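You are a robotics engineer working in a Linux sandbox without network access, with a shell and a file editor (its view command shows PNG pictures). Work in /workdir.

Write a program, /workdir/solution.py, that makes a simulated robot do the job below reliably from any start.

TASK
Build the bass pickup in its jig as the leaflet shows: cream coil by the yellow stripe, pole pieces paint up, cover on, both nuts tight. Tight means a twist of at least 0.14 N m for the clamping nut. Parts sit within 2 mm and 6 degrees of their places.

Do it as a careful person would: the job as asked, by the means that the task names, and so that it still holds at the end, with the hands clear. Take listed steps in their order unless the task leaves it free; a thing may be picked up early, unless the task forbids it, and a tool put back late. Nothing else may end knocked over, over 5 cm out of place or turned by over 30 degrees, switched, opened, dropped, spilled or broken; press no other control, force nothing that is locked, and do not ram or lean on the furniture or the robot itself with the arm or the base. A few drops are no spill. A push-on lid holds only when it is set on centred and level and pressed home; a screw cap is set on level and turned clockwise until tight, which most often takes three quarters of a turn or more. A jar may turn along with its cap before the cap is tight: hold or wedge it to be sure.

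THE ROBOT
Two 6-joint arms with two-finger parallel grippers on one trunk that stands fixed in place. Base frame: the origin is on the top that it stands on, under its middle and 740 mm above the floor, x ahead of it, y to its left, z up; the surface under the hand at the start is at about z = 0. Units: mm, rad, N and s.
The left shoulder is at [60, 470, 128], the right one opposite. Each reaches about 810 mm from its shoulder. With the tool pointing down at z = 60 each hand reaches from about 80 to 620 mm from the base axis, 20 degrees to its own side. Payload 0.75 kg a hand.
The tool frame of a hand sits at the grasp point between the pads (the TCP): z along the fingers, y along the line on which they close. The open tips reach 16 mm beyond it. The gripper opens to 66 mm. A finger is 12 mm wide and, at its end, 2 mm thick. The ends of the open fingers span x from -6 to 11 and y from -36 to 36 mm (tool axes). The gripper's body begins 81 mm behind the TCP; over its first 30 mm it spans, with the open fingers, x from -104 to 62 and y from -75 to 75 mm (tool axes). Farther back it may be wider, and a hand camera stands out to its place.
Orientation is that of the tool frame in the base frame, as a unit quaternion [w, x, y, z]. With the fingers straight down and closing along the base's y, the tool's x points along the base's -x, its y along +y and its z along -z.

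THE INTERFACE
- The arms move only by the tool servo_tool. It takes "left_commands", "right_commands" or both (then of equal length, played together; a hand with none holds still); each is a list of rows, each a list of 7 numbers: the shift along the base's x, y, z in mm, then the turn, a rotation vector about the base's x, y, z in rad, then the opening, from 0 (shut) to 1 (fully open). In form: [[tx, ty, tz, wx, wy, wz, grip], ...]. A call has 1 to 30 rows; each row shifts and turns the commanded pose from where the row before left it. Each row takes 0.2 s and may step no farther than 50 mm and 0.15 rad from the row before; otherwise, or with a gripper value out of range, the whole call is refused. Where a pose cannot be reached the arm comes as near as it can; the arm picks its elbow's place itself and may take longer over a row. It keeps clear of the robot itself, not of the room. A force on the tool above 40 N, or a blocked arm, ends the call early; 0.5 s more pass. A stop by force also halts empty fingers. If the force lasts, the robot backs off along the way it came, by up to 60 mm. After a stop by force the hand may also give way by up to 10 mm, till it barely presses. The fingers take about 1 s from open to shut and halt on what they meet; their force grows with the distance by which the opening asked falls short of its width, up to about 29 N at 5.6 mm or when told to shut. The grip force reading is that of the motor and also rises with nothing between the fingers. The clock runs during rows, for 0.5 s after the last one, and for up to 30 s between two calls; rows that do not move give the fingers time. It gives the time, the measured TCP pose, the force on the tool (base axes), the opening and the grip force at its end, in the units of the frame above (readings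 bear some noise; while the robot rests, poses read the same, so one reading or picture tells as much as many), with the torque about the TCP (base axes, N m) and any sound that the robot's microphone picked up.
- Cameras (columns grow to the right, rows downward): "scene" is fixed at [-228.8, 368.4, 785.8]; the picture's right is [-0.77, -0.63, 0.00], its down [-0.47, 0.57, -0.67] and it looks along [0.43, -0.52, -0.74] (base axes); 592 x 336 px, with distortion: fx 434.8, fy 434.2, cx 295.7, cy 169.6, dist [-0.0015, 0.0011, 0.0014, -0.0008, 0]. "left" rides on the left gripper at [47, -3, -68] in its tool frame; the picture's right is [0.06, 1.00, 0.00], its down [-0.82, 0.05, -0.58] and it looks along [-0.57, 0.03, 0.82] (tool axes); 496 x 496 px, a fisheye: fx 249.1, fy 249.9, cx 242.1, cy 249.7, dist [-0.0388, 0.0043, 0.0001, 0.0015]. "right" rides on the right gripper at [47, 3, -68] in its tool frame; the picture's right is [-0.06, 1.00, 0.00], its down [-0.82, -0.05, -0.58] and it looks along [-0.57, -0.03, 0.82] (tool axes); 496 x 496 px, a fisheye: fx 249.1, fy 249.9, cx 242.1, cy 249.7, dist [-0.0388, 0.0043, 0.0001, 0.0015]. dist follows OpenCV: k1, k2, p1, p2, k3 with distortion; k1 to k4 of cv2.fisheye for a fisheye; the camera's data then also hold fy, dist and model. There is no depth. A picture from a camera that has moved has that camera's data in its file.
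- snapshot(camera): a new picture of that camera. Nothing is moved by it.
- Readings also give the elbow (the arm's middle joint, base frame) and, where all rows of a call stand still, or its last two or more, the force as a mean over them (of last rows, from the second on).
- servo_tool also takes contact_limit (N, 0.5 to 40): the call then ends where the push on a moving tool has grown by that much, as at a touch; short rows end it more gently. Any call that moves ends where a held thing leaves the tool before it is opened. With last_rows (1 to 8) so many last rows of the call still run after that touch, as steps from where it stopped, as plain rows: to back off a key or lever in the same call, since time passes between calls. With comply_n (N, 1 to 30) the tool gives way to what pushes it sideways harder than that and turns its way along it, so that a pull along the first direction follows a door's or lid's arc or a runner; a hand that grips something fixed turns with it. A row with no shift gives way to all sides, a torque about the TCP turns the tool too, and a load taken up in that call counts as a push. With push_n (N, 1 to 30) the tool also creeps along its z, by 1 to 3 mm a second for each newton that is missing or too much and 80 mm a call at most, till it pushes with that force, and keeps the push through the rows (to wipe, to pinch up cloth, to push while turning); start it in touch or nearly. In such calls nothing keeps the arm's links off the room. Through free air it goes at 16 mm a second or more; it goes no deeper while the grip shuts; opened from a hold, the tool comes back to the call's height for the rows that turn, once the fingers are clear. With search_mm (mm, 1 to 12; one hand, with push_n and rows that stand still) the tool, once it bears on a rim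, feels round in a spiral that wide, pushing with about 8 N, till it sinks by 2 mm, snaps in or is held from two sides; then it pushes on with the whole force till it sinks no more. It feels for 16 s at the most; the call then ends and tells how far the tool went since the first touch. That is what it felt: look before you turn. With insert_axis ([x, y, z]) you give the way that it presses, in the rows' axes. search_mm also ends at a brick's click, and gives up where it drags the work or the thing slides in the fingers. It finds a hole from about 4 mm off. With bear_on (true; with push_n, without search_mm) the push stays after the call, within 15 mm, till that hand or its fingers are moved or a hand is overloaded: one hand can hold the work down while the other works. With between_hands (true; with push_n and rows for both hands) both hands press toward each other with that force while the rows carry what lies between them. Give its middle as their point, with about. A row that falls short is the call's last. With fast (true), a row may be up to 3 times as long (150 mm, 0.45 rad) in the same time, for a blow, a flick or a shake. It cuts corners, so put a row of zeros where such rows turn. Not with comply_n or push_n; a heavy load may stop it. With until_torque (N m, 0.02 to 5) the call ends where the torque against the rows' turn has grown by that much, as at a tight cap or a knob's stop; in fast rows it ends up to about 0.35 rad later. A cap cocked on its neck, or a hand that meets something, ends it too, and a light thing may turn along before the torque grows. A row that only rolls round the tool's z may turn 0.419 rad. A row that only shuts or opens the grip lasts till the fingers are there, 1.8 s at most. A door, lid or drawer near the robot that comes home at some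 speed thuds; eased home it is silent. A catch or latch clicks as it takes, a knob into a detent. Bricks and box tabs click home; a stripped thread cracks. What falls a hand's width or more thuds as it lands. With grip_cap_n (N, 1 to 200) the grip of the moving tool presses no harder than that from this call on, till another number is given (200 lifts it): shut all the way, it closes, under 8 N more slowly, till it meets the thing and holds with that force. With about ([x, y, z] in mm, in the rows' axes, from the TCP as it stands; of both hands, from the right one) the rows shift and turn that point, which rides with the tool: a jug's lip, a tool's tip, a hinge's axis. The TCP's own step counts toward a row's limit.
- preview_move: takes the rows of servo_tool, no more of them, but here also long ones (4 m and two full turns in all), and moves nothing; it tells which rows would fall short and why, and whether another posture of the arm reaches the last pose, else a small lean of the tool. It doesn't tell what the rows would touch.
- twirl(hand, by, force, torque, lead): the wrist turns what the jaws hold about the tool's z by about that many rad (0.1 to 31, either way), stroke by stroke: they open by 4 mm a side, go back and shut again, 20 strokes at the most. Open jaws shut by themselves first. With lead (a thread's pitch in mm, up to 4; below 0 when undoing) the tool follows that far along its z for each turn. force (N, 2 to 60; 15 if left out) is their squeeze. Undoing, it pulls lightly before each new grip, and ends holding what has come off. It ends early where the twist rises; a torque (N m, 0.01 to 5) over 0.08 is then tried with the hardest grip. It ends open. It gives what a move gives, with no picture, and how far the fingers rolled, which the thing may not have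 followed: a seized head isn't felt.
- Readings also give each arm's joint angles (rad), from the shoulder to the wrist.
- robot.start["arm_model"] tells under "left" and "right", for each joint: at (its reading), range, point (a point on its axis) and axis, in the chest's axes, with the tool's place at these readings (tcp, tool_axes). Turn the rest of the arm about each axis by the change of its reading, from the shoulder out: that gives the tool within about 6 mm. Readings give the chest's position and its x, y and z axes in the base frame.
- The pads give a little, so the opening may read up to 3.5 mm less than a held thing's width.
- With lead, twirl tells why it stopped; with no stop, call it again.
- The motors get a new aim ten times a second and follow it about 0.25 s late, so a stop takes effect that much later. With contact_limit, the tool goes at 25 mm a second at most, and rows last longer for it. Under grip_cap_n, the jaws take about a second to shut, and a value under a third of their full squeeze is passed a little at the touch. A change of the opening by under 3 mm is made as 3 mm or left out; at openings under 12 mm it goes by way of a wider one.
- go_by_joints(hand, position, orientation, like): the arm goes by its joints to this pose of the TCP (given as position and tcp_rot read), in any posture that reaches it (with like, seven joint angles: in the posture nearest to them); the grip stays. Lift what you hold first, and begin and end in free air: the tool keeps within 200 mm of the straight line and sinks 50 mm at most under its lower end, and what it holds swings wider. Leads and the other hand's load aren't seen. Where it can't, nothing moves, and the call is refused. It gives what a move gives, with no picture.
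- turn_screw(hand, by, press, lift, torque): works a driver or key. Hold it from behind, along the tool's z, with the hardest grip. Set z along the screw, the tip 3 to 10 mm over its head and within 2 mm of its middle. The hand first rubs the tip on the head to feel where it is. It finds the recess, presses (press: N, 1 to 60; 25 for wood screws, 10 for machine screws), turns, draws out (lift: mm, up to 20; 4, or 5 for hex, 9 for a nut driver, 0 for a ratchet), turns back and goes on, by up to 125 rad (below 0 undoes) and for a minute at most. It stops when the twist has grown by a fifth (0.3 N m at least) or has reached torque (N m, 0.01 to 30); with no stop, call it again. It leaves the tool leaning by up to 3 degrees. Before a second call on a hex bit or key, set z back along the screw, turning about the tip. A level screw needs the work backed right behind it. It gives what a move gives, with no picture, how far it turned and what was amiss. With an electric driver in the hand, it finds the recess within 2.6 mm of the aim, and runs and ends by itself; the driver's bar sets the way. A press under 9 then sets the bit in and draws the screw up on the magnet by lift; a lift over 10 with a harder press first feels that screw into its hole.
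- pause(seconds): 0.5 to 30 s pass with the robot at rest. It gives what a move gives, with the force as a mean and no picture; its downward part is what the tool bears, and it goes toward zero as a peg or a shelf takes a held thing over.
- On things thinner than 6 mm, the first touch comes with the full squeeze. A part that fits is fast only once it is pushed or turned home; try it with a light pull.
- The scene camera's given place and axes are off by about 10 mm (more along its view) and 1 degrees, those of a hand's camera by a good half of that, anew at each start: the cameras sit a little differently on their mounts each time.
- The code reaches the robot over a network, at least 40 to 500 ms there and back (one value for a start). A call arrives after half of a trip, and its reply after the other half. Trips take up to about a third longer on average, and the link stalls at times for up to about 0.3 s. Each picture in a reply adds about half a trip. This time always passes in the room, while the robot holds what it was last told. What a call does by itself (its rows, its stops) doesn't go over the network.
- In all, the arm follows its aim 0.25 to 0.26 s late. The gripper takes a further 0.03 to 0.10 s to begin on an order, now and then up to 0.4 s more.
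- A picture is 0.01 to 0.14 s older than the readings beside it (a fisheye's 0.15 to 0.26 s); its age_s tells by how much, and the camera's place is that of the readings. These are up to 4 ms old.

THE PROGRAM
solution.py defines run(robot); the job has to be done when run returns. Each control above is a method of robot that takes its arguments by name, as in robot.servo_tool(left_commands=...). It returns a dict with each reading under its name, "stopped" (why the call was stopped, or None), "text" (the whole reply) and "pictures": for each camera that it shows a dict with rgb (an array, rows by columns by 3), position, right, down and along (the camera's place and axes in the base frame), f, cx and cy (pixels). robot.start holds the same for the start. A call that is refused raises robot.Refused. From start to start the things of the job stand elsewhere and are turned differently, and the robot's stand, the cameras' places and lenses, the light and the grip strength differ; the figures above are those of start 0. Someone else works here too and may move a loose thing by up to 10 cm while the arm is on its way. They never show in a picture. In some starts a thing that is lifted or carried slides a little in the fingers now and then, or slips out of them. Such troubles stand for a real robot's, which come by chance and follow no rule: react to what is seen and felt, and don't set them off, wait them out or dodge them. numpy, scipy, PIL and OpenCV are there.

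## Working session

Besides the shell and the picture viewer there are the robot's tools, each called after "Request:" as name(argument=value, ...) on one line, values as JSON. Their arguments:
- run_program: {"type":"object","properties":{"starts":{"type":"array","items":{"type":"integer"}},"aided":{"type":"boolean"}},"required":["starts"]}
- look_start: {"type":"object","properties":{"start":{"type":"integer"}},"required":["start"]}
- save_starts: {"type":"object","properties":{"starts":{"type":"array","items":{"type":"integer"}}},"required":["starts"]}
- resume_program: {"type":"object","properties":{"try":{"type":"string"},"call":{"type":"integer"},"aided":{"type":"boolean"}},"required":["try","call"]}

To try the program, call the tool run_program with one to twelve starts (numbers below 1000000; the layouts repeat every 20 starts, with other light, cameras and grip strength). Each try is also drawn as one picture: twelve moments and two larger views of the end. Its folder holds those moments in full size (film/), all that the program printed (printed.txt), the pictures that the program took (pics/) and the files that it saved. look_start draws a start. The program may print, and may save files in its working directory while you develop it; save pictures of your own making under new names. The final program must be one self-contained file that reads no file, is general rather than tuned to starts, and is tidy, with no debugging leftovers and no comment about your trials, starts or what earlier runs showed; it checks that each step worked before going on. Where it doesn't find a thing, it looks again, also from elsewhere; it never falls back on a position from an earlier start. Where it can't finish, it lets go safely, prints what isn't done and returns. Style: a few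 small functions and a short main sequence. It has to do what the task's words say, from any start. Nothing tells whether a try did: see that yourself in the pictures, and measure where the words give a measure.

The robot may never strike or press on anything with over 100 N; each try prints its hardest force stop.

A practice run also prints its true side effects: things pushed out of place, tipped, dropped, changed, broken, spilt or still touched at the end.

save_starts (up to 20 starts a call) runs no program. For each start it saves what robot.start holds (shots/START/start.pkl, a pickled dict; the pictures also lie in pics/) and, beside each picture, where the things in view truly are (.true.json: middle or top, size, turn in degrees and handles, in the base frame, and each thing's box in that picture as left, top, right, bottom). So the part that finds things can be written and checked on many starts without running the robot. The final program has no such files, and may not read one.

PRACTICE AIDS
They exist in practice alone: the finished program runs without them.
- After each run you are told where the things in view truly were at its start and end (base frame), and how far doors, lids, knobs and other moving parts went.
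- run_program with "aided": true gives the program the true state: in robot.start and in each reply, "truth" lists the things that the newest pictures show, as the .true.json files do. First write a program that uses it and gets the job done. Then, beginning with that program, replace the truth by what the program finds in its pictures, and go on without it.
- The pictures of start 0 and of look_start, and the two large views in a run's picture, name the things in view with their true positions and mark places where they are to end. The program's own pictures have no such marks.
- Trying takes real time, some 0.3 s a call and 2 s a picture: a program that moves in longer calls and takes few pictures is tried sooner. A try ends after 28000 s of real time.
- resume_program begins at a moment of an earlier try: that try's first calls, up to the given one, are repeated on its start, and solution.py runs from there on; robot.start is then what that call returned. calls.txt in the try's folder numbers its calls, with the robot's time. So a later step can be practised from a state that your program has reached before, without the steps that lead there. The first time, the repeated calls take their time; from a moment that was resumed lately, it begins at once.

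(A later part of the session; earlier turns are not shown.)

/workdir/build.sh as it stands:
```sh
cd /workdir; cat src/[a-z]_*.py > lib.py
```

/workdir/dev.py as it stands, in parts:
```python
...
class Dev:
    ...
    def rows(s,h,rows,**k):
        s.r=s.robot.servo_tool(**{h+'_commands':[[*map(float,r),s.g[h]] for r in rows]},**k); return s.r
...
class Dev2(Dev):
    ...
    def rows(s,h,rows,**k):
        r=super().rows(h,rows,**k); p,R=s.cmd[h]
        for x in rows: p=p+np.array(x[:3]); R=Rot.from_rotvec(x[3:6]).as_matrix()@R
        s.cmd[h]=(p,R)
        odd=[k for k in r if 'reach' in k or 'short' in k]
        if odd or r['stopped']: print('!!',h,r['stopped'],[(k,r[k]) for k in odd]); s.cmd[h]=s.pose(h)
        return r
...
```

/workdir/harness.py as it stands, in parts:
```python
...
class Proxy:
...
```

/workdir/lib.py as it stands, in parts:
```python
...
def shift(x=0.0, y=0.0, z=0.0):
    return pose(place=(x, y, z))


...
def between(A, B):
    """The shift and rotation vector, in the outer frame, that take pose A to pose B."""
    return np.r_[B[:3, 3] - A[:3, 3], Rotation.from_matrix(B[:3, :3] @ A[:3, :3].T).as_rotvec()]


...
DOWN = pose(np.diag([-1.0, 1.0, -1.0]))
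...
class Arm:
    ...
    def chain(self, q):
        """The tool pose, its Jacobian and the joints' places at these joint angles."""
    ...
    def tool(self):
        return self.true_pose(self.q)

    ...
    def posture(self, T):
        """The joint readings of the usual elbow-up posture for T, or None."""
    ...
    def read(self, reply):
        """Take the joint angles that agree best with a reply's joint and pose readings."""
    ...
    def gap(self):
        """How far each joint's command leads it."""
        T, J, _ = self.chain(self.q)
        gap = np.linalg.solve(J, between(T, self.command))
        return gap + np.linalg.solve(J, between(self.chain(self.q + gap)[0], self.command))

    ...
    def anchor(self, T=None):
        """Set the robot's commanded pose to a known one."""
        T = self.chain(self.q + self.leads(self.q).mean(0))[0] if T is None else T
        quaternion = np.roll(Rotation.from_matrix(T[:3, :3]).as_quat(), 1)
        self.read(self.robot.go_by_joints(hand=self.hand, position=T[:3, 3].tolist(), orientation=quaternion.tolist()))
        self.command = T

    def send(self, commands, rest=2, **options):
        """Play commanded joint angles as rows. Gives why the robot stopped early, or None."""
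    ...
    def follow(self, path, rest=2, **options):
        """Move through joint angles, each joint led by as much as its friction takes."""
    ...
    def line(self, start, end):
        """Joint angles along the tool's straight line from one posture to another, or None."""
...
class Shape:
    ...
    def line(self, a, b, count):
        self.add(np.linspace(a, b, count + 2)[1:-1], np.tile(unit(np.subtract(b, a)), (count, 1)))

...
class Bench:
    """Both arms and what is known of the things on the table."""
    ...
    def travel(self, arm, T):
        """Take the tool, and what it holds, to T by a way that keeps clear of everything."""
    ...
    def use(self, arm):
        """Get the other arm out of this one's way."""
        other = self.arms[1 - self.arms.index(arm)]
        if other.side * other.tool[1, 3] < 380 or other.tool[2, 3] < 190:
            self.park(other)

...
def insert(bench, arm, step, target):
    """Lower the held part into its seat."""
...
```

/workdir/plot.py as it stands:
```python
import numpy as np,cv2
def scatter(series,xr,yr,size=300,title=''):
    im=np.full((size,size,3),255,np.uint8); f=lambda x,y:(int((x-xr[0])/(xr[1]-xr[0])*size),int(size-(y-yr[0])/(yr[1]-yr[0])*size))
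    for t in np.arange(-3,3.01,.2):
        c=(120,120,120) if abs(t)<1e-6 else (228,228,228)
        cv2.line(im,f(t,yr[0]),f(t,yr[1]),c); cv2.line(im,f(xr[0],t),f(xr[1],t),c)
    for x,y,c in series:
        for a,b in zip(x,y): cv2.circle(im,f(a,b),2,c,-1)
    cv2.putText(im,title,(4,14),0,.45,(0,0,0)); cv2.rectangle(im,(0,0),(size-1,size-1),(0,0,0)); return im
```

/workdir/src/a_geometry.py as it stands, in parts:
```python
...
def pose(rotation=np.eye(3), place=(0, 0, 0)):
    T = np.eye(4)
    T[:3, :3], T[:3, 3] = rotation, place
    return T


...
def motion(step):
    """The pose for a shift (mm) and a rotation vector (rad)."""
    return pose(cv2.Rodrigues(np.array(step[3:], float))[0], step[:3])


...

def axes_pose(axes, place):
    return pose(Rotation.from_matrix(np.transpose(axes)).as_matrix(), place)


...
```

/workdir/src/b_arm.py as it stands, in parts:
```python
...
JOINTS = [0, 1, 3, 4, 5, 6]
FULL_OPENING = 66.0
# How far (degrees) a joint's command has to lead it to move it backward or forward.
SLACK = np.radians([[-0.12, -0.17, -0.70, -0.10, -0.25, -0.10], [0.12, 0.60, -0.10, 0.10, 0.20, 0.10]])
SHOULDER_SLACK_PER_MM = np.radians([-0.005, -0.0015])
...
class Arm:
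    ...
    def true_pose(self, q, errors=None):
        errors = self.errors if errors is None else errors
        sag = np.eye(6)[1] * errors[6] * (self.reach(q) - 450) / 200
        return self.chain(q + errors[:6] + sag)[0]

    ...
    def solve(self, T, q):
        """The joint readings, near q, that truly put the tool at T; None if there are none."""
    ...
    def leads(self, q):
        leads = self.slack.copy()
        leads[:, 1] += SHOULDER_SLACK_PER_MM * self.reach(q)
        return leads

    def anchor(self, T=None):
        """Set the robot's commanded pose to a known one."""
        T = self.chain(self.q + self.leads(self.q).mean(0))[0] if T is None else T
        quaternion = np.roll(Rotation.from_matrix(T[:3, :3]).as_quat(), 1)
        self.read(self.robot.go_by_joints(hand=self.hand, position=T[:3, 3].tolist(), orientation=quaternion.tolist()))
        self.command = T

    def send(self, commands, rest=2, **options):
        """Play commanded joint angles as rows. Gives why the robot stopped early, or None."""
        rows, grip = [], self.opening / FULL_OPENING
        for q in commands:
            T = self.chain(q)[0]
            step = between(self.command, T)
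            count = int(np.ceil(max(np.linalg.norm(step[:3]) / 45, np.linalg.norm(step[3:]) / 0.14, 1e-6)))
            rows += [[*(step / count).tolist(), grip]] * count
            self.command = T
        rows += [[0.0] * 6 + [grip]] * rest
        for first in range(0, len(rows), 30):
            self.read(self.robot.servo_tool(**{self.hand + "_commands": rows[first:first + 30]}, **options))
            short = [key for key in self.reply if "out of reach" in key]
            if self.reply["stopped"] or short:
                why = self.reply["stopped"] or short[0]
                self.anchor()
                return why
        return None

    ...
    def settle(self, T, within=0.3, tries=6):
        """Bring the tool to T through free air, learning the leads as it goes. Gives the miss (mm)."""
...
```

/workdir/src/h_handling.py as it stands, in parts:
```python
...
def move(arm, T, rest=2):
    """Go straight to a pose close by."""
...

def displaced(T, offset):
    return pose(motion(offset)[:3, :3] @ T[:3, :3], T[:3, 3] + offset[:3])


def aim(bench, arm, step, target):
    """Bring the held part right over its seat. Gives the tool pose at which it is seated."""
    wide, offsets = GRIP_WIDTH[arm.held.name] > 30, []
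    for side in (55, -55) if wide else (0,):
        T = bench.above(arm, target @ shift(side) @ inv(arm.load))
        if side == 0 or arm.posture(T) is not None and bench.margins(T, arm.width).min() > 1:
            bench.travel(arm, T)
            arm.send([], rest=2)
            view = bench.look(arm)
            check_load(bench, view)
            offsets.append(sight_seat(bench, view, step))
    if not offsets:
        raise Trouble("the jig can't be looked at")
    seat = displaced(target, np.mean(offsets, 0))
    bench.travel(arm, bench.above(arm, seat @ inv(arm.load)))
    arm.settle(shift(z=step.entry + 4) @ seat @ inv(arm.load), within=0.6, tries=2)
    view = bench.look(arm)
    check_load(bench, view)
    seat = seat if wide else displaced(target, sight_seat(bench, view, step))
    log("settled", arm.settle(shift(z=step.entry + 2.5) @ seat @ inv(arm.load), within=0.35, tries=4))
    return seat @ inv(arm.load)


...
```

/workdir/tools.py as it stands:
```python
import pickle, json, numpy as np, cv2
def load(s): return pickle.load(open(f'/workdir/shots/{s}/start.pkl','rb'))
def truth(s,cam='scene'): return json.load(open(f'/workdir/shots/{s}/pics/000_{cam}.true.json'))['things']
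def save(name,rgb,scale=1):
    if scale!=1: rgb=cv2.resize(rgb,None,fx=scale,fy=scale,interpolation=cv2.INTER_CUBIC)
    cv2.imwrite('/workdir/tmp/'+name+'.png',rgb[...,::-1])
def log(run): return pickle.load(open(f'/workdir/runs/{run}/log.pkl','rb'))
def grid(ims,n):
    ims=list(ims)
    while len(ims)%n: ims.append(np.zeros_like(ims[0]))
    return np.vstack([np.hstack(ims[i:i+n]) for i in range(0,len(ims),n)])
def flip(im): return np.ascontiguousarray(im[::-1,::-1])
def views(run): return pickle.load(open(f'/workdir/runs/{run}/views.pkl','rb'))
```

Request:
run_program(starts=[22])

```text
start 22: the program ran to its end; ended at 140 s after 21 calls; force stops 0; side effects: none; picture: runs/027_start22/film.png
truly, at the start (base frame, mm): pickup baseplate middle [133.0, 235.0, 18.0], turned -90.0 degrees; pickup coil middle [199.0, 164.0, 6.0], turned 75.0 degrees; pole piece middle [52.0, -145.0, 10.0], turned 166.0 degrees; pole piece middle [64.0, -103.0, 10.0], turned -132.0 degrees; pole piece middle [190.0, -291.0, 10.0], turned 159.0 degrees; pickup coil middle [371.0, 310.0, 6.0], turned -79.0 degrees; pole piece middle [101.0, -330.0, 10.0], turned -108.0 degrees; pole piece middle [277.0, -50.0, 10.0], turned 15.0 degrees; pickup cover middle [293.0, 170.0, 10.0], turned -63.0 degrees; clamping nut middle [337.0, -83.0, 11.0], turned 99.0 degrees; clamping nut middle [364.0, -287.0, 11.0], turned -49.0 degrees; leaflet middle [487.0, 4.0, 133.0], turned -87.0 degrees
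truly, at the end (base frame, mm): pickup baseplate middle [133.0, 235.0, 18.0], turned -90.0 degrees; pickup coil middle [199.0, 164.0, 6.0], turned 75.0 degrees; pole piece middle [64.0, -103.0, 10.0], turned -132.0 degrees; pole piece middle [190.0, -291.0, 10.0], turned 159.0 degrees; pickup coil middle [371.0, 310.0, 6.0], turned -79.0 degrees; pole piece middle [101.0, -330.0, 10.0], turned -108.0 degrees; pole piece middle [277.0, -50.0, 10.0], turned 15.0 degrees; pickup cover middle [293.0, 170.0, 10.0], turned -63.0 degrees; clamping nut middle [337.0, -83.0, 11.0], turned 99.0 degrees; clamping nut middle [364.0, -287.0, 11.0], turned -49.0 degrees; leaflet middle [487.0, 4.0, 133.0], turned -87.0 degrees
[0, 0.3, 0, 0, 0, 0.002] 30 asked [0.   9.   0.   0.   0.   3.44] got [-0.59  6.26  3.83  0.35 -0.27  2.67]
[0, 0.04, 0, 0, 0, 0.0004] 120 asked [0.   4.8  0.   0.   0.   2.75] got [ 0.14  2.13 -2.62 -0.11  0.3   3.08]
[0, 0.06, 0, 0, 0, 0.0006] 120 asked [0.   7.2  0.   0.   0.   4.13] got [ 0.8  10.42  2.28  0.24 -0.35  3.02]
[0, 0.14, 0, 0, 0, 0.0014] 120 asked [ 0.   16.8   0.    0.    0.    9.63] got [ 0.72 12.97 -0.99  0.01  0.3   9.85]
[0, 0.014, 0, 0, 0, 0.00014] 240 asked [0.   3.36 0.   0.   0.   1.93] got [-1.04  0.96 -1.19 -0.3   0.12  2.53]
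left_finger_force: 0.0
left_joint angles: [0.859, 0.01, 0.0, 1.326, 0.003, 1.815, 0.857]
left_elbow: [101.0, 422.9, 426.9]
right_position: [281.2, -38.1, 276.5]
right_tcp_rot: [-0.003, -0.183, 0.983, -0.003]
right_ft_force: [-8.7, -16.5, -11.9]
right_ft_torque: [0.24, -0.2, -0.04]
right_gripper_width: 65.9
right_finger_force: 0.0
right_joint angles: [1.096, 0.602, 0.0, 0.504, 0.002, 2.046, 0.728]
right_elbow: [160.1, -274.9, 342.0]
right joints allow a turn about the tool's z of: [2.269, -3.665]
chest position: [-0.0, -0.2, 127.9]
chest axes: [[1.0, 0.0, 0.0], [0.0, 1.0, 0.0], [0.0, 0.0, 1.0]]
['stopped', 'text', 'time', 'left_position', 'left_tcp_rot', 'left_ft_force', 'left_ft_torque', 'left_gripper_width', 'left_finger_force', 'left_joint angles', 'left_elbow', 'right_position', 'right_tcp_rot', 'right_ft_force', 'right_ft_torque', 'right_gripper_width', 'right_finger_force', 'right_joint angles', 'right_elbow', "right joints allow a turn about the tool's z of", 'chest position', 'chest axes', 'pictures']
```

```bash
cd /workdir && cat > solution.py <<'E'
import sys; sys.path.insert(0,'/workdir')
from harness import *
def run(robot):
    b=Bench(Proxy(robot)); rng=np.random.default_rng(1); D=[]
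    for arm in b.arms: arm.anchor(); arm.follow(arm.line(arm.q,arm.posture(shift(230,*arm.tool[1:3,3])@DOWN)))
    arm=b.arms[1]; b.use(arm); b.travel(arm,shift(250,-40,80)@DOWN); arm.anchor()
    def rec(tag):
        r=arm.reply; J=arm.chain(arm.q)[1]; W=np.r_[r['right_ft_force'],np.array(r['right_ft_torque'])*1000]
        D.append(np.r_[tag,np.degrees(arm.q),np.degrees(arm.q+arm.gap()),J.T@W/1000])
    c=arm.q+arm.gap(); rec(-1)
    for j in (0,1,2,3,4,5):
        st=np.radians([.1,.25,.12,.1,.12,.1][j])
        for s in [1]*7+[-1]*14+[1]*7:
            c=c+np.eye(6)[j]*s*st; arm.send([c],rest=2); rec(j)
    np.save('D.npy',np.array(D))
E
cat > t.py <<'E'
from plot import *
from tools import save,grid
import glob
D=np.load(glob.glob('runs/028_*/D.npy')[0]); ims=[]
for j in range(6):
    P=D[D[:,0]==j]; t=np.arange(len(P))/len(P)*3; q=P[:,1:7]; c=P[:,7:13]; tau=P[:,13:]
    im=scatter([(t,c[:,j]-c[0,j],(0,0,0)),(t,q[:,j]-q[0,j],(200,0,0))],(0,3),(-1,1) if j!=1 else (-2.2,2.2),title=f'J{j+1} cmd(black) q(red)'); ims.append(im)
for j in range(6):
    P=D[D[:,0]==j]; q=P[:,1:7]; c=P[:,7:13]; tau=P[:,13:]; g=(c-q)[:,j]; k=np.polyfit(g,tau[:,j],1); print(j,k.round(3),(tau[:,j]-np.polyval(k,g)).std().round(3))
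    ims.append(scatter([(g-g.mean(),(tau[:,j]-tau[:,j].mean())/abs(k[0]),(0,0,200))],(-1,1) if j!=1 else (-2,2),(-1,1) if j!=1 else (-2,2),title='torque vs gap'))
for j in range(6):
    P=D[D[:,0]==j]; t=np.arange(len(P))/len(P)*3; q=P[:,1:7]
    ims.append(scatter([(t,q[:,i]-q[0,i],col) for i,col in zip(range(6),((0,0,0),(200,0,0),(0,160,0),(0,0,220),(230,140,0),(160,0,200))) if i!=j],(0,3),(-.6,.6),title='others: k r g b o p'))
save('s',grid(ims,6))
E
```

```text
(no output)
```

Request:
run_program(starts=[22])

```text
start 22: the program ran to its end; ended at 221 s after 175 calls; force stops 0; side effects: none; picture: runs/028_start22/film.png
truly, at the start (base frame, mm): pickup baseplate middle [133.0, 235.0, 18.0], turned -90.0 degrees; pickup coil middle [199.0, 164.0, 6.0], turned 75.0 degrees; pole piece middle [52.0, -145.0, 10.0], turned 166.0 degrees; pole piece middle [64.0, -103.0, 10.0], turned -132.0 degrees; pole piece middle [190.0, -291.0, 10.0], turned 159.0 degrees; pickup coil middle [371.0, 310.0, 6.0], turned -79.0 degrees; pole piece middle [101.0, -330.0, 10.0], turned -108.0 degrees; pole piece middle [277.0, -50.0, 10.0], turned 15.0 degrees; pickup cover middle [293.0, 170.0, 10.0], turned -63.0 degrees; clamping nut middle [337.0, -83.0, 11.0], turned 99.0 degrees; clamping nut middle [364.0, -287.0, 11.0], turned -49.0 degrees; leaflet middle [487.0, 4.0, 133.0], turned -87.0 degrees
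truly, at the end (base frame, mm): pickup baseplate middle [133.0, 235.0, 18.0], turned -90.0 degrees; pickup coil middle [199.0, 164.0, 6.0], turned 75.0 degrees; pole piece middle [190.0, -291.0, 10.0], turned 159.0 degrees; pickup coil middle [371.0, 310.0, 6.0], turned -79.0 degrees; pole piece middle [101.0, -330.0, 10.0], turned -108.0 degrees; pole piece middle [277.0, -50.0, 10.0], turned 15.0 degrees; pickup cover middle [293.0, 170.0, 10.0], turned -63.0 degrees; clamping nut middle [337.0, -83.0, 11.0], turned 99.0 degrees; clamping nut middle [364.0, -287.0, 11.0], turned -49.0 degrees; leaflet middle [487.0, 4.0, 133.0], turned -87.0 degrees
```

```bash
cd /workdir && python t.py
```

```text
0 [-0.45   0.068] 0.294
1 [-0.653 -0.542] 0.633
2 [-7.074 -2.748] 1.168
3 [-0.341 -0.015] 0.091
4 [-3.45  0.12] 0.592
5 [-0.063 -0.005] 0.026
```

View /workdir/tmp/s.png

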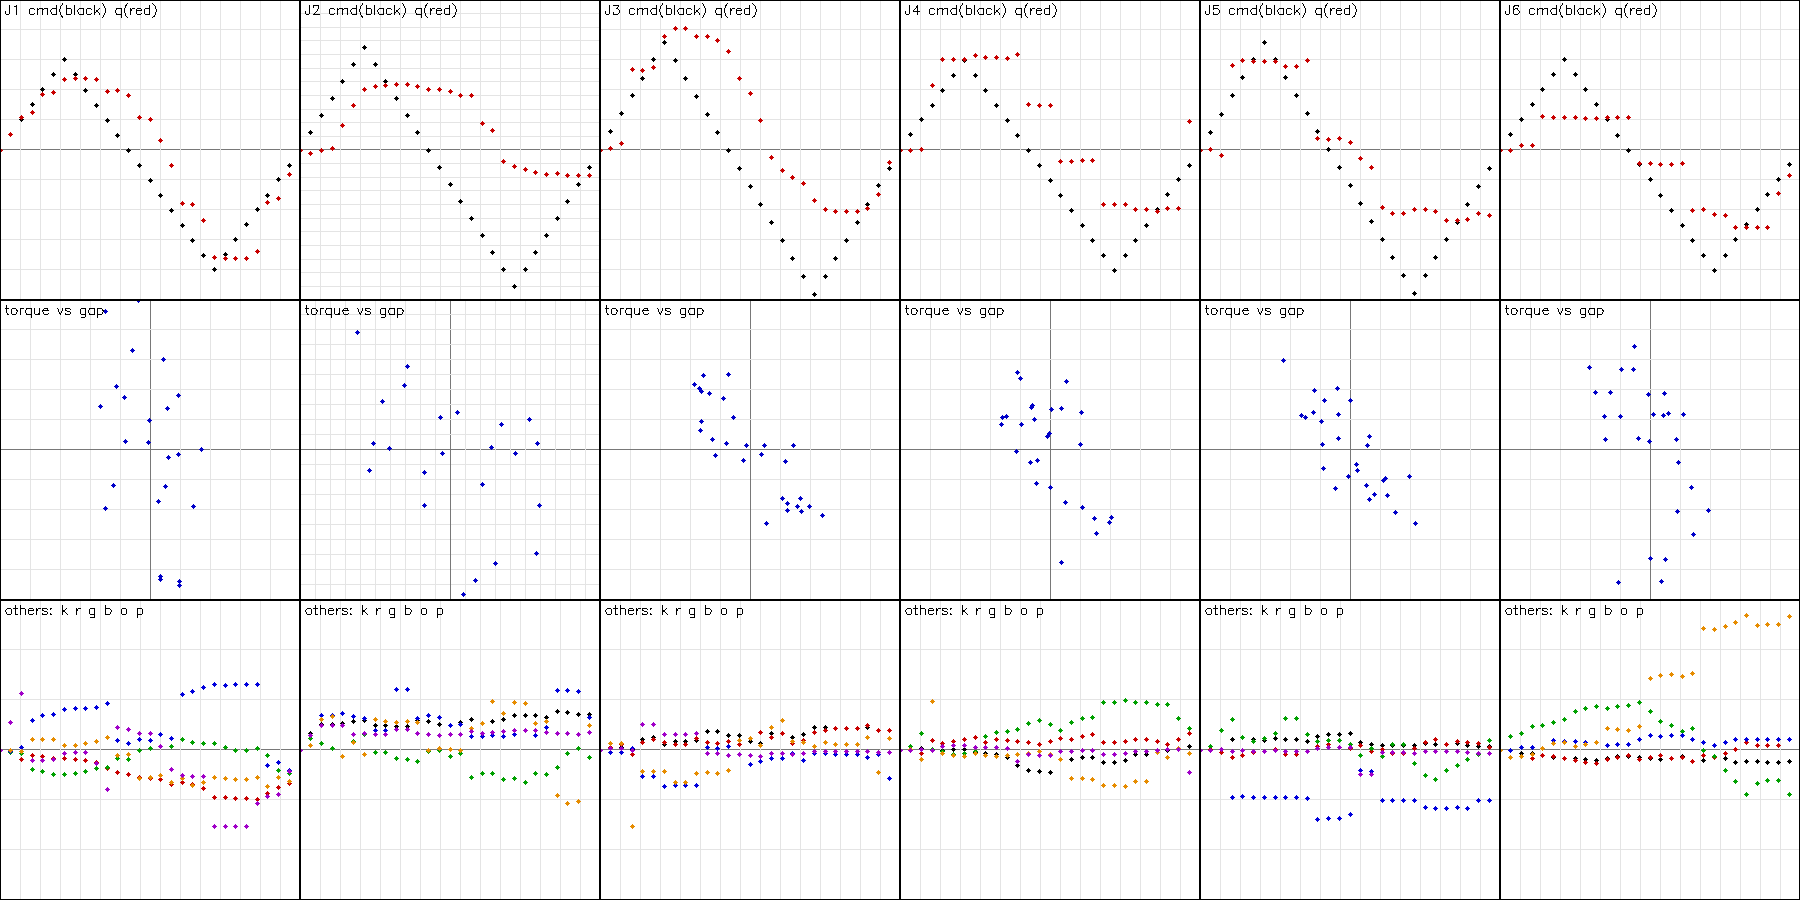

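```bash
cd /workdir && cat > solution.py <<'E'
import sys; sys.path.insert(0,'/workdir')
from harness import *
def run(robot):
    b=Bench(Proxy(robot)); arm=b.arms[1]
    def wob(): arm.read(robot.servo_tool(right_commands=[[0,0,20,0,0,.1,1],[-20,20,0,0.1,0.1,0,1],[20,-20,0,-.1,-.1,0,1],[0,0,-20,0,0,-.1,1]]+[[0]*6+[1]]*3))
    def go(row,n):
        T=arm.tool; row=np.array(row,float)
        for k in range(n): arm.read(robot.servo_tool(right_commands=[list(row)+[1],list(row)+[1],list(-2*row)+[1]]*10))
        wob(); d=between(T,arm.tool); print(row*[1,1,1,1e3,1e3,1e3],n*10,'got',d*[1,1,1,57.3,57.3,57.3])
    wob(); wob()
    go([0,0,0,0,0,0],1)
    go([0.04,0.4,0.004,0,0,0.0004],8)
    go([-0.04,-0.4,-0.004,0,0,0.004],8)
    go([0.04,0,0,0.0004,0.00004,0.00008],8)
    go([1.234,2.345,-1.777,0.01234,0.00777,0.02345],8)
    go([1.2,2.3,-1.7,0.012,0.007,0.023],8)
E
```

```text
(no output)
```

Request:
run_program(starts=[22])

```text
start 22: the program ran to its end; ended at 289 s after 49 calls; force stops 0; side effects: none; picture: runs/029_start22/film.png
truly, at the start (base frame, mm): pickup baseplate middle [133.0, 235.0, 18.0], turned -90.0 degrees; pickup coil middle [199.0, 164.0, 6.0], turned 75.0 degrees; pole piece middle [52.0, -145.0, 10.0], turned 166.0 degrees; pole piece middle [64.0, -103.0, 10.0], turned -132.0 degrees; pole piece middle [190.0, -291.0, 10.0], turned 159.0 degrees; pickup coil middle [371.0, 310.0, 6.0], turned -79.0 degrees; pole piece middle [101.0, -330.0, 10.0], turned -108.0 degrees; pole piece middle [277.0, -50.0, 10.0], turned 15.0 degrees; pickup cover middle [293.0, 170.0, 10.0], turned -63.0 degrees; clamping nut middle [337.0, -83.0, 11.0], turned 99.0 degrees; clamping nut middle [364.0, -287.0, 11.0],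 turned -49.0 degrees; leaflet middle [487.0, 4.0, 133.0], turned -87.0 degrees
truly, at the end (base frame, mm): pickup baseplate middle [133.0, 235.0, 18.0], turned -90.0 degrees; pickup coil middle [199.0, 164.0, 6.0], turned 75.0 degrees; pole piece middle [52.0, -145.0, 10.0], turned 166.0 degrees; pole piece middle [64.0, -103.0, 10.0], turned -132.0 degrees; pole piece middle [190.0, -291.0, 10.0], turned 159.0 degrees; pickup coil middle [371.0, 310.0, 6.0], turned -79.0 degrees; pole piece middle [101.0, -330.0, 10.0], turned -108.0 degrees; pole piece middle [277.0, -50.0, 10.0], turned 15.0 degrees; pickup cover middle [293.0, 170.0, 10.0], turned -63.0 degrees; clamping nut middle [337.0, -83.0, 11.0], turned 99.0 degrees; clamping nut middle [364.0, -287.0, 11.0], turned -49.0 degrees; leaflet middle [487.0, 4.0, 133.0], turned -87.0 degrees
[0. 0. 0. 0. 0. 0.] 10 got [-0.31 -1.53  0.48  0.04 -0.    0.04]
[0.04 0.4  0.   0.   0.   0.4 ] 80 got [-8.8  -1.53  4.04  0.13 -0.06 -1.1 ]
[-0.04 -0.4  -0.    0.    0.    4.  ] 80 got [ 8.59  1.98 -4.62 -0.26  0.09  0.45]
[0.04 0.   0.   0.4  0.04 0.08] 80 got [-7.39 -0.9  -0.14 -0.91 -0.22 -0.94]
[ 1.23  2.35 -1.78 12.34  7.77 23.45] 80 got [-7.56 -8.69  2.82  1.01  0.69 -0.89]
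[ 1.2  2.3 -1.7 12.   7.  23. ] 80 got [ 0.4   0.24 -1.8  -0.13  0.05 -0.21]
```

```bash
cd /workdir && python - <<'E'
p='/workdir/src/b_arm.py'; s=open(p).read()
s=s.replace("""            rows += [[*(step / count).tolist(), grip]] * count
            self.command = T
""","""            for left in range(count, 0, -1):
                step = np.round(between(self.command, T) / left / ROW_GRID) * ROW_GRID
                rows.append([*step.tolist(), grip])
                self.command = displaced(self.command, step)
""")
s=s.replace("FULL_OPENING = 66.0\n","FULL_OPENING = 66.0\nROW_GRID = np.repeat([0.1, np.radians(0.01)], 3)  # the robot rounds a row's numbers to these\n")
s=s.replace("""        quaternion = np.roll(Rotation.from_matrix(T[:3, :3]).as_quat(), 1)
""","""        T = pose(T[:3, :3], T[:3, 3].round(1))
        quaternion = np.roll(Rotation.from_matrix(T[:3, :3]).as_quat(), 1)
""")
open(p,'w').write(s)
p='/workdir/src/h_handling.py'; s=open(p).read()
a=s.index("def displaced"); b=s.index("def aim(")
s=s[:a]+s[b:]
open(p,'w').write(s)
p='/workdir/src/a_geometry.py'; s=open(p).read()
s=s.replace("def axes_pose","""def displaced(T, step):
    \"\"\"T after a shift and a turn, both in the outer frame.\"\"\"
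    return pose(motion(step)[:3, :3] @ T[:3, :3], T[:3, 3] + step[:3])


def axes_pose""")
open(p,'w').write(s)
E
sh build.sh; cat > solution.py <<'E'
import sys; sys.path.insert(0,'/workdir')
from harness import *
def run(robot):
    b=Bench(Proxy(robot)); rng=np.random.default_rng(1)
    for arm in b.arms: arm.anchor(); arm.follow(arm.line(arm.q,arm.posture(shift(230,*arm.tool[1:3,3])@DOWN)))
    arm=b.arms[1]; b.use(arm); N=10
    def out(tag,E,extra=''): E=np.array(E); print(tag,'mean',E.mean(0),'sd',E.std(0),'rms lateral',np.sqrt((E[:,:2]**2).sum(1).mean()).round(2),extra)
    for T in (shift(270,10,80)@DOWN,shift(170,-70,80)@DOWN):
        b.travel(arm,T); arm.settle(T)
        lo,hi=arm.leads(arm.q); qa,qb=arm.solve(shift(z=12)@T,arm.q),arm.solve(T,arm.q); ld=np.where(np.abs(qb-qa)<.002,(lo+hi)/2,np.where(qb>qa,hi,lo)); lu=lo+hi-ld
        E=[]
        for k in range(N+1):
            arm.send([qa+lu,qa+lu]+[qa+(qb-qa)*s+ld for s in (0,.25,.5,.75,1)],rest=2); E.append((arm.tool-T)[:3,3])
        out('V1',E[1:])
        for V in (2,3,4):
            E=[]; S=[]; n=b.robot.n
            for k in range(N):
                G=shift(*rng.uniform(-2,2,2),0)@T; arm.settle(shift(z=4)@G,within=.35,tries=4); S.append((arm.tool-G)[:3,3]-[0,0,4]); A=arm.tool; lo,hi=arm.leads(arm.q)
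                if V==2:
                    d=np.eye(6)[1]*(-5/arm.chain(arm.q)[1][2,1]); P=arm.true_pose(arm.q+d); ld=(lo+hi)/2; ld[1]=hi[1]; arm.send([arm.q+d+ld],rest=3)
                elif V==3: P=shift(z=-5)@A; move(arm,P,3)
                else:
                    P=shift(z=-5)@A; q=arm.solve(P,arm.q); ld=np.where(np.abs(q-arm.q)<.001,(lo+hi)/2,np.where(q>arm.q,hi,lo)); arm.send([arm.q+.9*ld+.1*(lo+hi)/2]+[arm.q+(q-arm.q)*s+ld for s in (.33,.66,1)],rest=2)
                E.append((arm.tool-P)[:3,3])
            out(f'V{V}',E,f'settle {np.sqrt((np.array(S)[:,:2]**2).sum(1).mean()):.2f} calls {(b.robot.n-n)/N}')
E
```

```text
(no output)
```

Request:
run_program(starts=[22])

```text
start 22: the program ran to its end; ended at 544 s after 323 calls; force stops 0; side effects: none; picture: runs/030_start22/film.png
truly, at the start (base frame, mm): pickup baseplate middle [133.0, 235.0, 18.0], turned -90.0 degrees; pickup coil middle [199.0, 164.0, 6.0], turned 75.0 degrees; pole piece middle [52.0, -145.0, 10.0], turned 166.0 degrees; pole piece middle [64.0, -103.0, 10.0], turned -132.0 degrees; pole piece middle [190.0, -291.0, 10.0], turned 159.0 degrees; pickup coil middle [371.0, 310.0, 6.0], turned -79.0 degrees; pole piece middle [101.0, -330.0, 10.0], turned -108.0 degrees; pole piece middle [277.0, -50.0, 10.0], turned 15.0 degrees; pickup cover middle [293.0, 170.0, 10.0], turned -63.0 degrees; clamping nut middle [337.0, -83.0, 11.0], turned 99.0 degrees; clamping nut middle [364.0, -287.0, 11.0], turned -49.0 degrees; leaflet middle [487.0, 4.0, 133.0], turned -87.0 degrees
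truly, at the end (base frame, mm): pickup baseplate middle [133.0, 235.0, 18.0], turned -90.0 degrees; pickup coil middle [199.0, 164.0, 6.0], turned 75.0 degrees; pole piece middle [52.0, -145.0, 10.0], turned 166.0 degrees; pole piece middle [64.0, -103.0, 10.0], turned -132.0 degrees; pole piece middle [190.0, -291.0, 10.0], turned 159.0 degrees; pickup coil middle [371.0, 310.0, 6.0], turned -79.0 degrees; pole piece middle [101.0, -330.0, 10.0], turned -108.0 degrees; pole piece middle [277.0, -50.0, 10.0], turned 15.0 degrees; pickup cover middle [293.0, 170.0, 10.0], turned -63.0 degrees; clamping nut middle [337.0, -83.0, 11.0], turned 99.0 degrees; clamping nut middle [364.0, -287.0, 11.0], turned -49.0 degrees; leaflet middle [487.0, 4.0, 133.0], turned -87.0 degrees
V1 mean [ 0.31  0.44 -0.69] sd [0.2  0.38 0.74] rms lateral 0.69 
V2 mean [-0.09 -0.12 -0.75] sd [0.16 0.2  1.19] rms lateral 0.29 settle 0.88 calls 5.0
V3 mean [-0.52 -0.13 -1.74] sd [0.41 0.78 1.29] rms lateral 1.03 settle 0.56 calls 4.7
V4 mean [-0.47 -0.16 -1.26] sd [0.22 0.35 0.46] rms lateral 0.64 settle 0.61 calls 5.0
V1 mean [ 0.31 -0.85 -0.1 ] sd [0.44 0.48 0.36] rms lateral 1.12 
V2 mean [ 0.1   0.01 -0.46] sd [0.18 0.35 0.84] rms lateral 0.41 settle 0.41 calls 4.5
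V3 mean [-0.37 -0.84 -1.39] sd [0.13 0.37 0.39] rms lateral 1.0 settle 0.44 calls 4.3
V4 mean [-0.21 -0.47 -1.25] sd [0.21 0.37 0.56] rms lateral 0.67 settle 0.55 calls 4.8
```

```bash
cd /workdir && ls && wc -l src/*.py && cat build.sh && cat src/a_geometry.py src/a_log.py src/b_arm.py
```

```text
__pycache__
ba_jig.py
build.sh
collect.py
dev.py
edge_groups.py
exp1.py
exp2.py
exp3.py
fing0.py
glob_ba.py
harness.py
idplot.py
intr.py
kin0.py
kin1.py
kin2.py
kin3.py
lib.py
off.py
parts0.py
pics
plot.py
runs
shots
show.py
solution.py
src
start0
t.py
tmp
tools.py
vis0.py
   70 src/a_geometry.py
   11 src/a_log.py
  174 src/b_arm.py
  170 src/c_shapes.py
  108 src/d_vision.py
  207 src/e_finding.py
  143 src/f_bench.py
   66 src/g_plans.py
  187 src/h_handling.py
 1136 total
cd /workdir; cat src/[a-z]_*.py > lib.py
import collections
import functools
import itertools

import cv2
import numpy as np
from scipy.optimize import least_squares
from scipy.spatial.transform import Rotation

# ------------------------------------------------------------------ geometry

X, Y, Z = np.eye(3)


def unit(v):
    v = np.asarray(v, float)
    return v / (np.linalg.norm(v, axis=-1, keepdims=True) + 1e-12)


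def pose(rotation=np.eye(3), place=(0, 0, 0)):
    T = np.eye(4)
    T[:3, :3], T[:3, 3] = rotation, place
    return T


def shift(x=0.0, y=0.0, z=0.0):
    return pose(place=(x, y, z))


def turn(axis, degrees):
    return pose(cv2.Rodrigues(axis * np.radians(degrees))[0])


def inv(T):
    return pose(T[:3, :3].T, -T[:3, :3].T @ T[:3, 3])


def apply(T, points):
    return np.asarray(points, float) @ T[:3, :3].T + T[:3, 3]


def motion(step):
    """The pose for a shift (mm) and a rotation vector (rad)."""
    return pose(cv2.Rodrigues(np.array(step[3:], float))[0], step[:3])


def between(A, B):
    """The shift and rotation vector, in the outer frame, that take pose A to pose B."""
    return np.r_[B[:3, 3] - A[:3, 3], Rotation.from_matrix(B[:3, :3] @ A[:3, :3].T).as_rotvec()]


def displaced(T, step):
    """T after a shift and a turn, both in the outer frame."""
    return pose(motion(step)[:3, :3] @ T[:3, :3], T[:3, 3] + step[:3])


def axes_pose(axes, place):
    return pose(Rotation.from_matrix(np.transpose(axes)).as_matrix(), place)


def heading(v):
    return np.degrees(np.arctan2(v[1], v[0]))


DOWN = pose(np.diag([-1.0, 1.0, -1.0]))


def levelled(T, z):
    """T laid flat at the height z."""
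    return shift(*T[:2, 3], z) @ turn(Z, heading(T[:3, 0]))


def log(*items):
    if len(items) == 4 and hasattr(items[2], "score"):
        d = between(np.eye(4), inv(items[3]) @ items[2].pose)
        items = items[:2] + ("%.2f" % items[2].score, items[2].count, np.r_[d[:3], np.degrees(d[3:])].round(1))
    LINES.append(" ".join(str(np.round(item, 2) if isinstance(item, (np.ndarray, np.floating)) else item) for item in items))
    open("log.txt", "a").write(LINES[-1] + "\n")


LINES = []


# ---------------------------------------------------------------------- arms


JOINTS = [0, 1, 3, 4, 5, 6]
FULL_OPENING = 66.0
ROW_GRID = np.repeat([0.1, np.radians(0.01)], 3)  # the robot rounds a row's numbers to these
# How far (degrees) a joint's command has to lead it to move it backward or forward.
SLACK = np.radians([[-0.12, -0.17, -0.70, -0.10, -0.25, -0.10], [0.12, 0.60, -0.10, 0.10, 0.20, 0.10]])
SHOULDER_SLACK_PER_MM = np.radians([-0.005, -0.0015])


class Trouble(Exception):
    """A step did not work out."""


class Arm:
    """One arm: its kinematics, their calibration, and moves that allow for the joints' friction."""

    def __init__(self, robot, hand):
        self.robot, self.hand = robot, hand
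        model, chest = robot.start["arm_model"][hand], np.array(robot.start["chest position"])
        self.axes = unit(np.array(model["axis"])[JOINTS])
        self.points = np.array(model["point"])[JOINTS] + chest
        self.zero, self.range = np.array(model["at"])[JOINTS], np.array(model["range"])[JOINTS]
        self.flange = axes_pose(model["tool_axes"], model["tcp"] + chest)
        self.side = np.sign(self.points[0, 1])
        self.errors = np.zeros(13)  # six joint offsets, the shoulder's sag, the camera's mount
        self.slack = SLACK.copy()
        self.opening, self.held, self.load = FULL_OPENING, None, None
        self.read(robot.start)
        self.command = self.chain(self.q)[0]
        self.nominal_mount = inv(self.command) @ camera_pose(robot.start["pictures"][hand])

    def chain(self, q):
        """The tool pose, its Jacobian and the joints' places at these joint angles."""
        T, axes, points = np.eye(4), [], []
        for axis, point, angle in zip(self.axes, self.points, q - self.zero):
            axes.append(T[:3, :3] @ axis)
            points.append(apply(T, point))
            rotation = cv2.Rodrigues(axis * angle)[0]
            T = T @ pose(rotation, point - rotation @ point)
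        T = T @ self.flange
        return T, np.vstack([np.cross(axes, T[:3, 3] - points).T, np.transpose(axes)]), np.array(points)

    def reach(self, q):
        return np.linalg.norm(self.chain(q)[2][4, :2] - self.points[0, :2])

    def true_pose(self, q, errors=None):
        errors = self.errors if errors is None else errors
        sag = np.eye(6)[1] * errors[6] * (self.reach(q) - 450) / 200
        return self.chain(q + errors[:6] + sag)[0]

    def mount(self, errors=None):
        return motion((self.errors if errors is None else errors)[7:]) @ self.nominal_mount

    @property
    def tool(self):
        return self.true_pose(self.q)

    def solve(self, T, q):
        """The joint readings, near q, that truly put the tool at T; None if there are none."""
        for _ in range(25):
            miss = between(self.true_pose(q), T)
            if np.abs(miss * [1, 1, 1, 200, 200, 200]).max() < 0.02:
                inside = (q > self.range[:, 0] + 0.08) & (q < self.range[:, 1] - 0.08)
                return q if inside.all() and q[2] > 0.3 and q[4] > 0.25 else None
            step = np.linalg.lstsq(self.chain(q + self.errors[:6])[1], miss, rcond=None)[0]
            q = q + step * min(1, 0.5 / np.abs(step).max())
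        return None

    def posture(self, T):
        """The joint readings of the usual elbow-up posture for T, or None."""
        wrist = apply(T, [0, 0, -200]) - self.points[0]
        bearing = np.arctan2(wrist[1], wrist[0])
        now = self.chain(self.zero)[2][4] - self.points[0]
        q = np.array([self.zero[0] + self.axes[0, 2] * (bearing - np.arctan2(now[1], now[0])), 0.4, 1.3, 0, 1.4, 0])
        roll = between(self.chain(q)[0], T)[3:] @ self.chain(q)[1][3:, 5]
        for q[5] in (roll, roll - np.sign(roll) * 2 * np.pi):
            found = self.solve(T, q.copy())
            if found is not None:
                return found
        return None

    def read(self, reply):
        """Take the joint angles that agree best with a reply's joint and pose readings."""
        hand = self.hand
        seen = pose(Rotation.from_quat(np.roll(reply[hand + "_tcp_rot"], -1)).as_matrix(), reply[hand + "_position"])
        q = np.array(reply[hand + "_joint angles"])[JOINTS]
        T, J, _ = self.chain(q)
        weight = 1 / np.array([0.1] * 3 + [0.001] * 3)
        self.q = q + np.linalg.lstsq(np.vstack([J * weight[:, None], np.eye(6) / 0.0007]),
                                     np.r_[between(T, seen) * weight, np.zeros(6)], rcond=None)[0]
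        self.width, self.reply = reply[hand + "_gripper_width"], reply

    def gap(self):
        """How far each joint's command leads it."""
        T, J, _ = self.chain(self.q)
        gap = np.linalg.solve(J, between(T, self.command))
        return gap + np.linalg.solve(J, between(self.chain(self.q + gap)[0], self.command))

    def leads(self, q):
        leads = self.slack.copy()
        leads[:, 1] += SHOULDER_SLACK_PER_MM * self.reach(q)
        return leads

    def anchor(self, T=None):
        """Set the robot's commanded pose to a known one."""
        T = self.chain(self.q + self.leads(self.q).mean(0))[0] if T is None else T
        T = pose(T[:3, :3], T[:3, 3].round(1))
        quaternion = np.roll(Rotation.from_matrix(T[:3, :3]).as_quat(), 1)
        self.read(self.robot.go_by_joints(hand=self.hand, position=T[:3, 3].tolist(), orientation=quaternion.tolist()))
        self.command = T

    def send(self, commands, rest=2, **options):
        """Play commanded joint angles as rows. Gives why the robot stopped early, or None."""
        rows, grip = [], self.opening / FULL_OPENING
        for q in commands:
            T = self.chain(q)[0]
            step = between(self.command, T)
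            count = int(np.ceil(max(np.linalg.norm(step[:3]) / 45, np.linalg.norm(step[3:]) / 0.14, 1e-6)))
            for left in range(count, 0, -1):
                step = np.round(between(self.command, T) / left / ROW_GRID) * ROW_GRID
                rows.append([*step.tolist(), grip])
                self.command = displaced(self.command, step)
        rows += [[0.0] * 6 + [grip]] * rest
        for first in range(0, len(rows), 30):
            self.read(self.robot.servo_tool(**{self.hand + "_commands": rows[first:first + 30]}, **options))
            short = [key for key in self.reply if "out of reach" in key]
            if self.reply["stopped"] or short:
                why = self.reply["stopped"] or short[0]
                self.anchor()
                return why
        return None

    def follow(self, path, rest=2, **options):
        """Move through joint angles, each joint led by as much as its friction takes."""
        q, gap, commands = self.q, self.gap(), []
        for goal in path:
            back, forward = self.leads(goal)
            lead = back + (forward - back) * np.clip(0.5 + (goal - q) / np.radians(0.3), 0, 1)
            if np.abs(lead - gap).max() > np.radians(0.3):
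                commands.append(q + 0.85 * lead + 0.15 * gap)
            commands.append(goal + lead)
            q, gap = goal, lead
        return self.send(commands, rest, **options)

    def settle(self, T, within=0.3, tries=6):
        """Bring the tool to T through free air, learning the leads as it goes. Gives the miss (mm)."""
        for _ in range(tries):
            goal = self.solve(T, self.q)
            if goal is None:
                raise Trouble("a pose is out of reach")
            miss = between(self.tool, T)
            if np.linalg.norm(miss[:3]) < within and np.linalg.norm(miss[3:]) < within * 0.02:
                break
            share = np.clip(0.5 + (goal - self.q) / np.radians(0.3), 0, 1)
            if self.follow([goal], rest=3):
                raise Trouble("the arm met something")
            self.slack += 0.3 * np.array([1 - share, share]) * np.clip(goal - self.q, -0.01, 0.01)
        return np.linalg.norm(between(self.tool, T)[:3])

    def line(self, start, end):
        """Joint angles along the tool's straight line from one posture to another, or None."""
        a, b = self.true_pose(start)[:3, 3], self.true_pose(end)[:3, 3]
        count = int(max(np.linalg.norm(b - a) / 30, np.abs(end - start).max() / 0.13)) + 1
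        path = []
        for share in np.linspace(0, 1, count + 1)[1:]:
            q = start + share * (end - start)
            path.append(self.solve(pose(self.true_pose(q)[:3, :3], a + share * (b - a)), q))
            if path[-1] is None:
                return None
        return path
```

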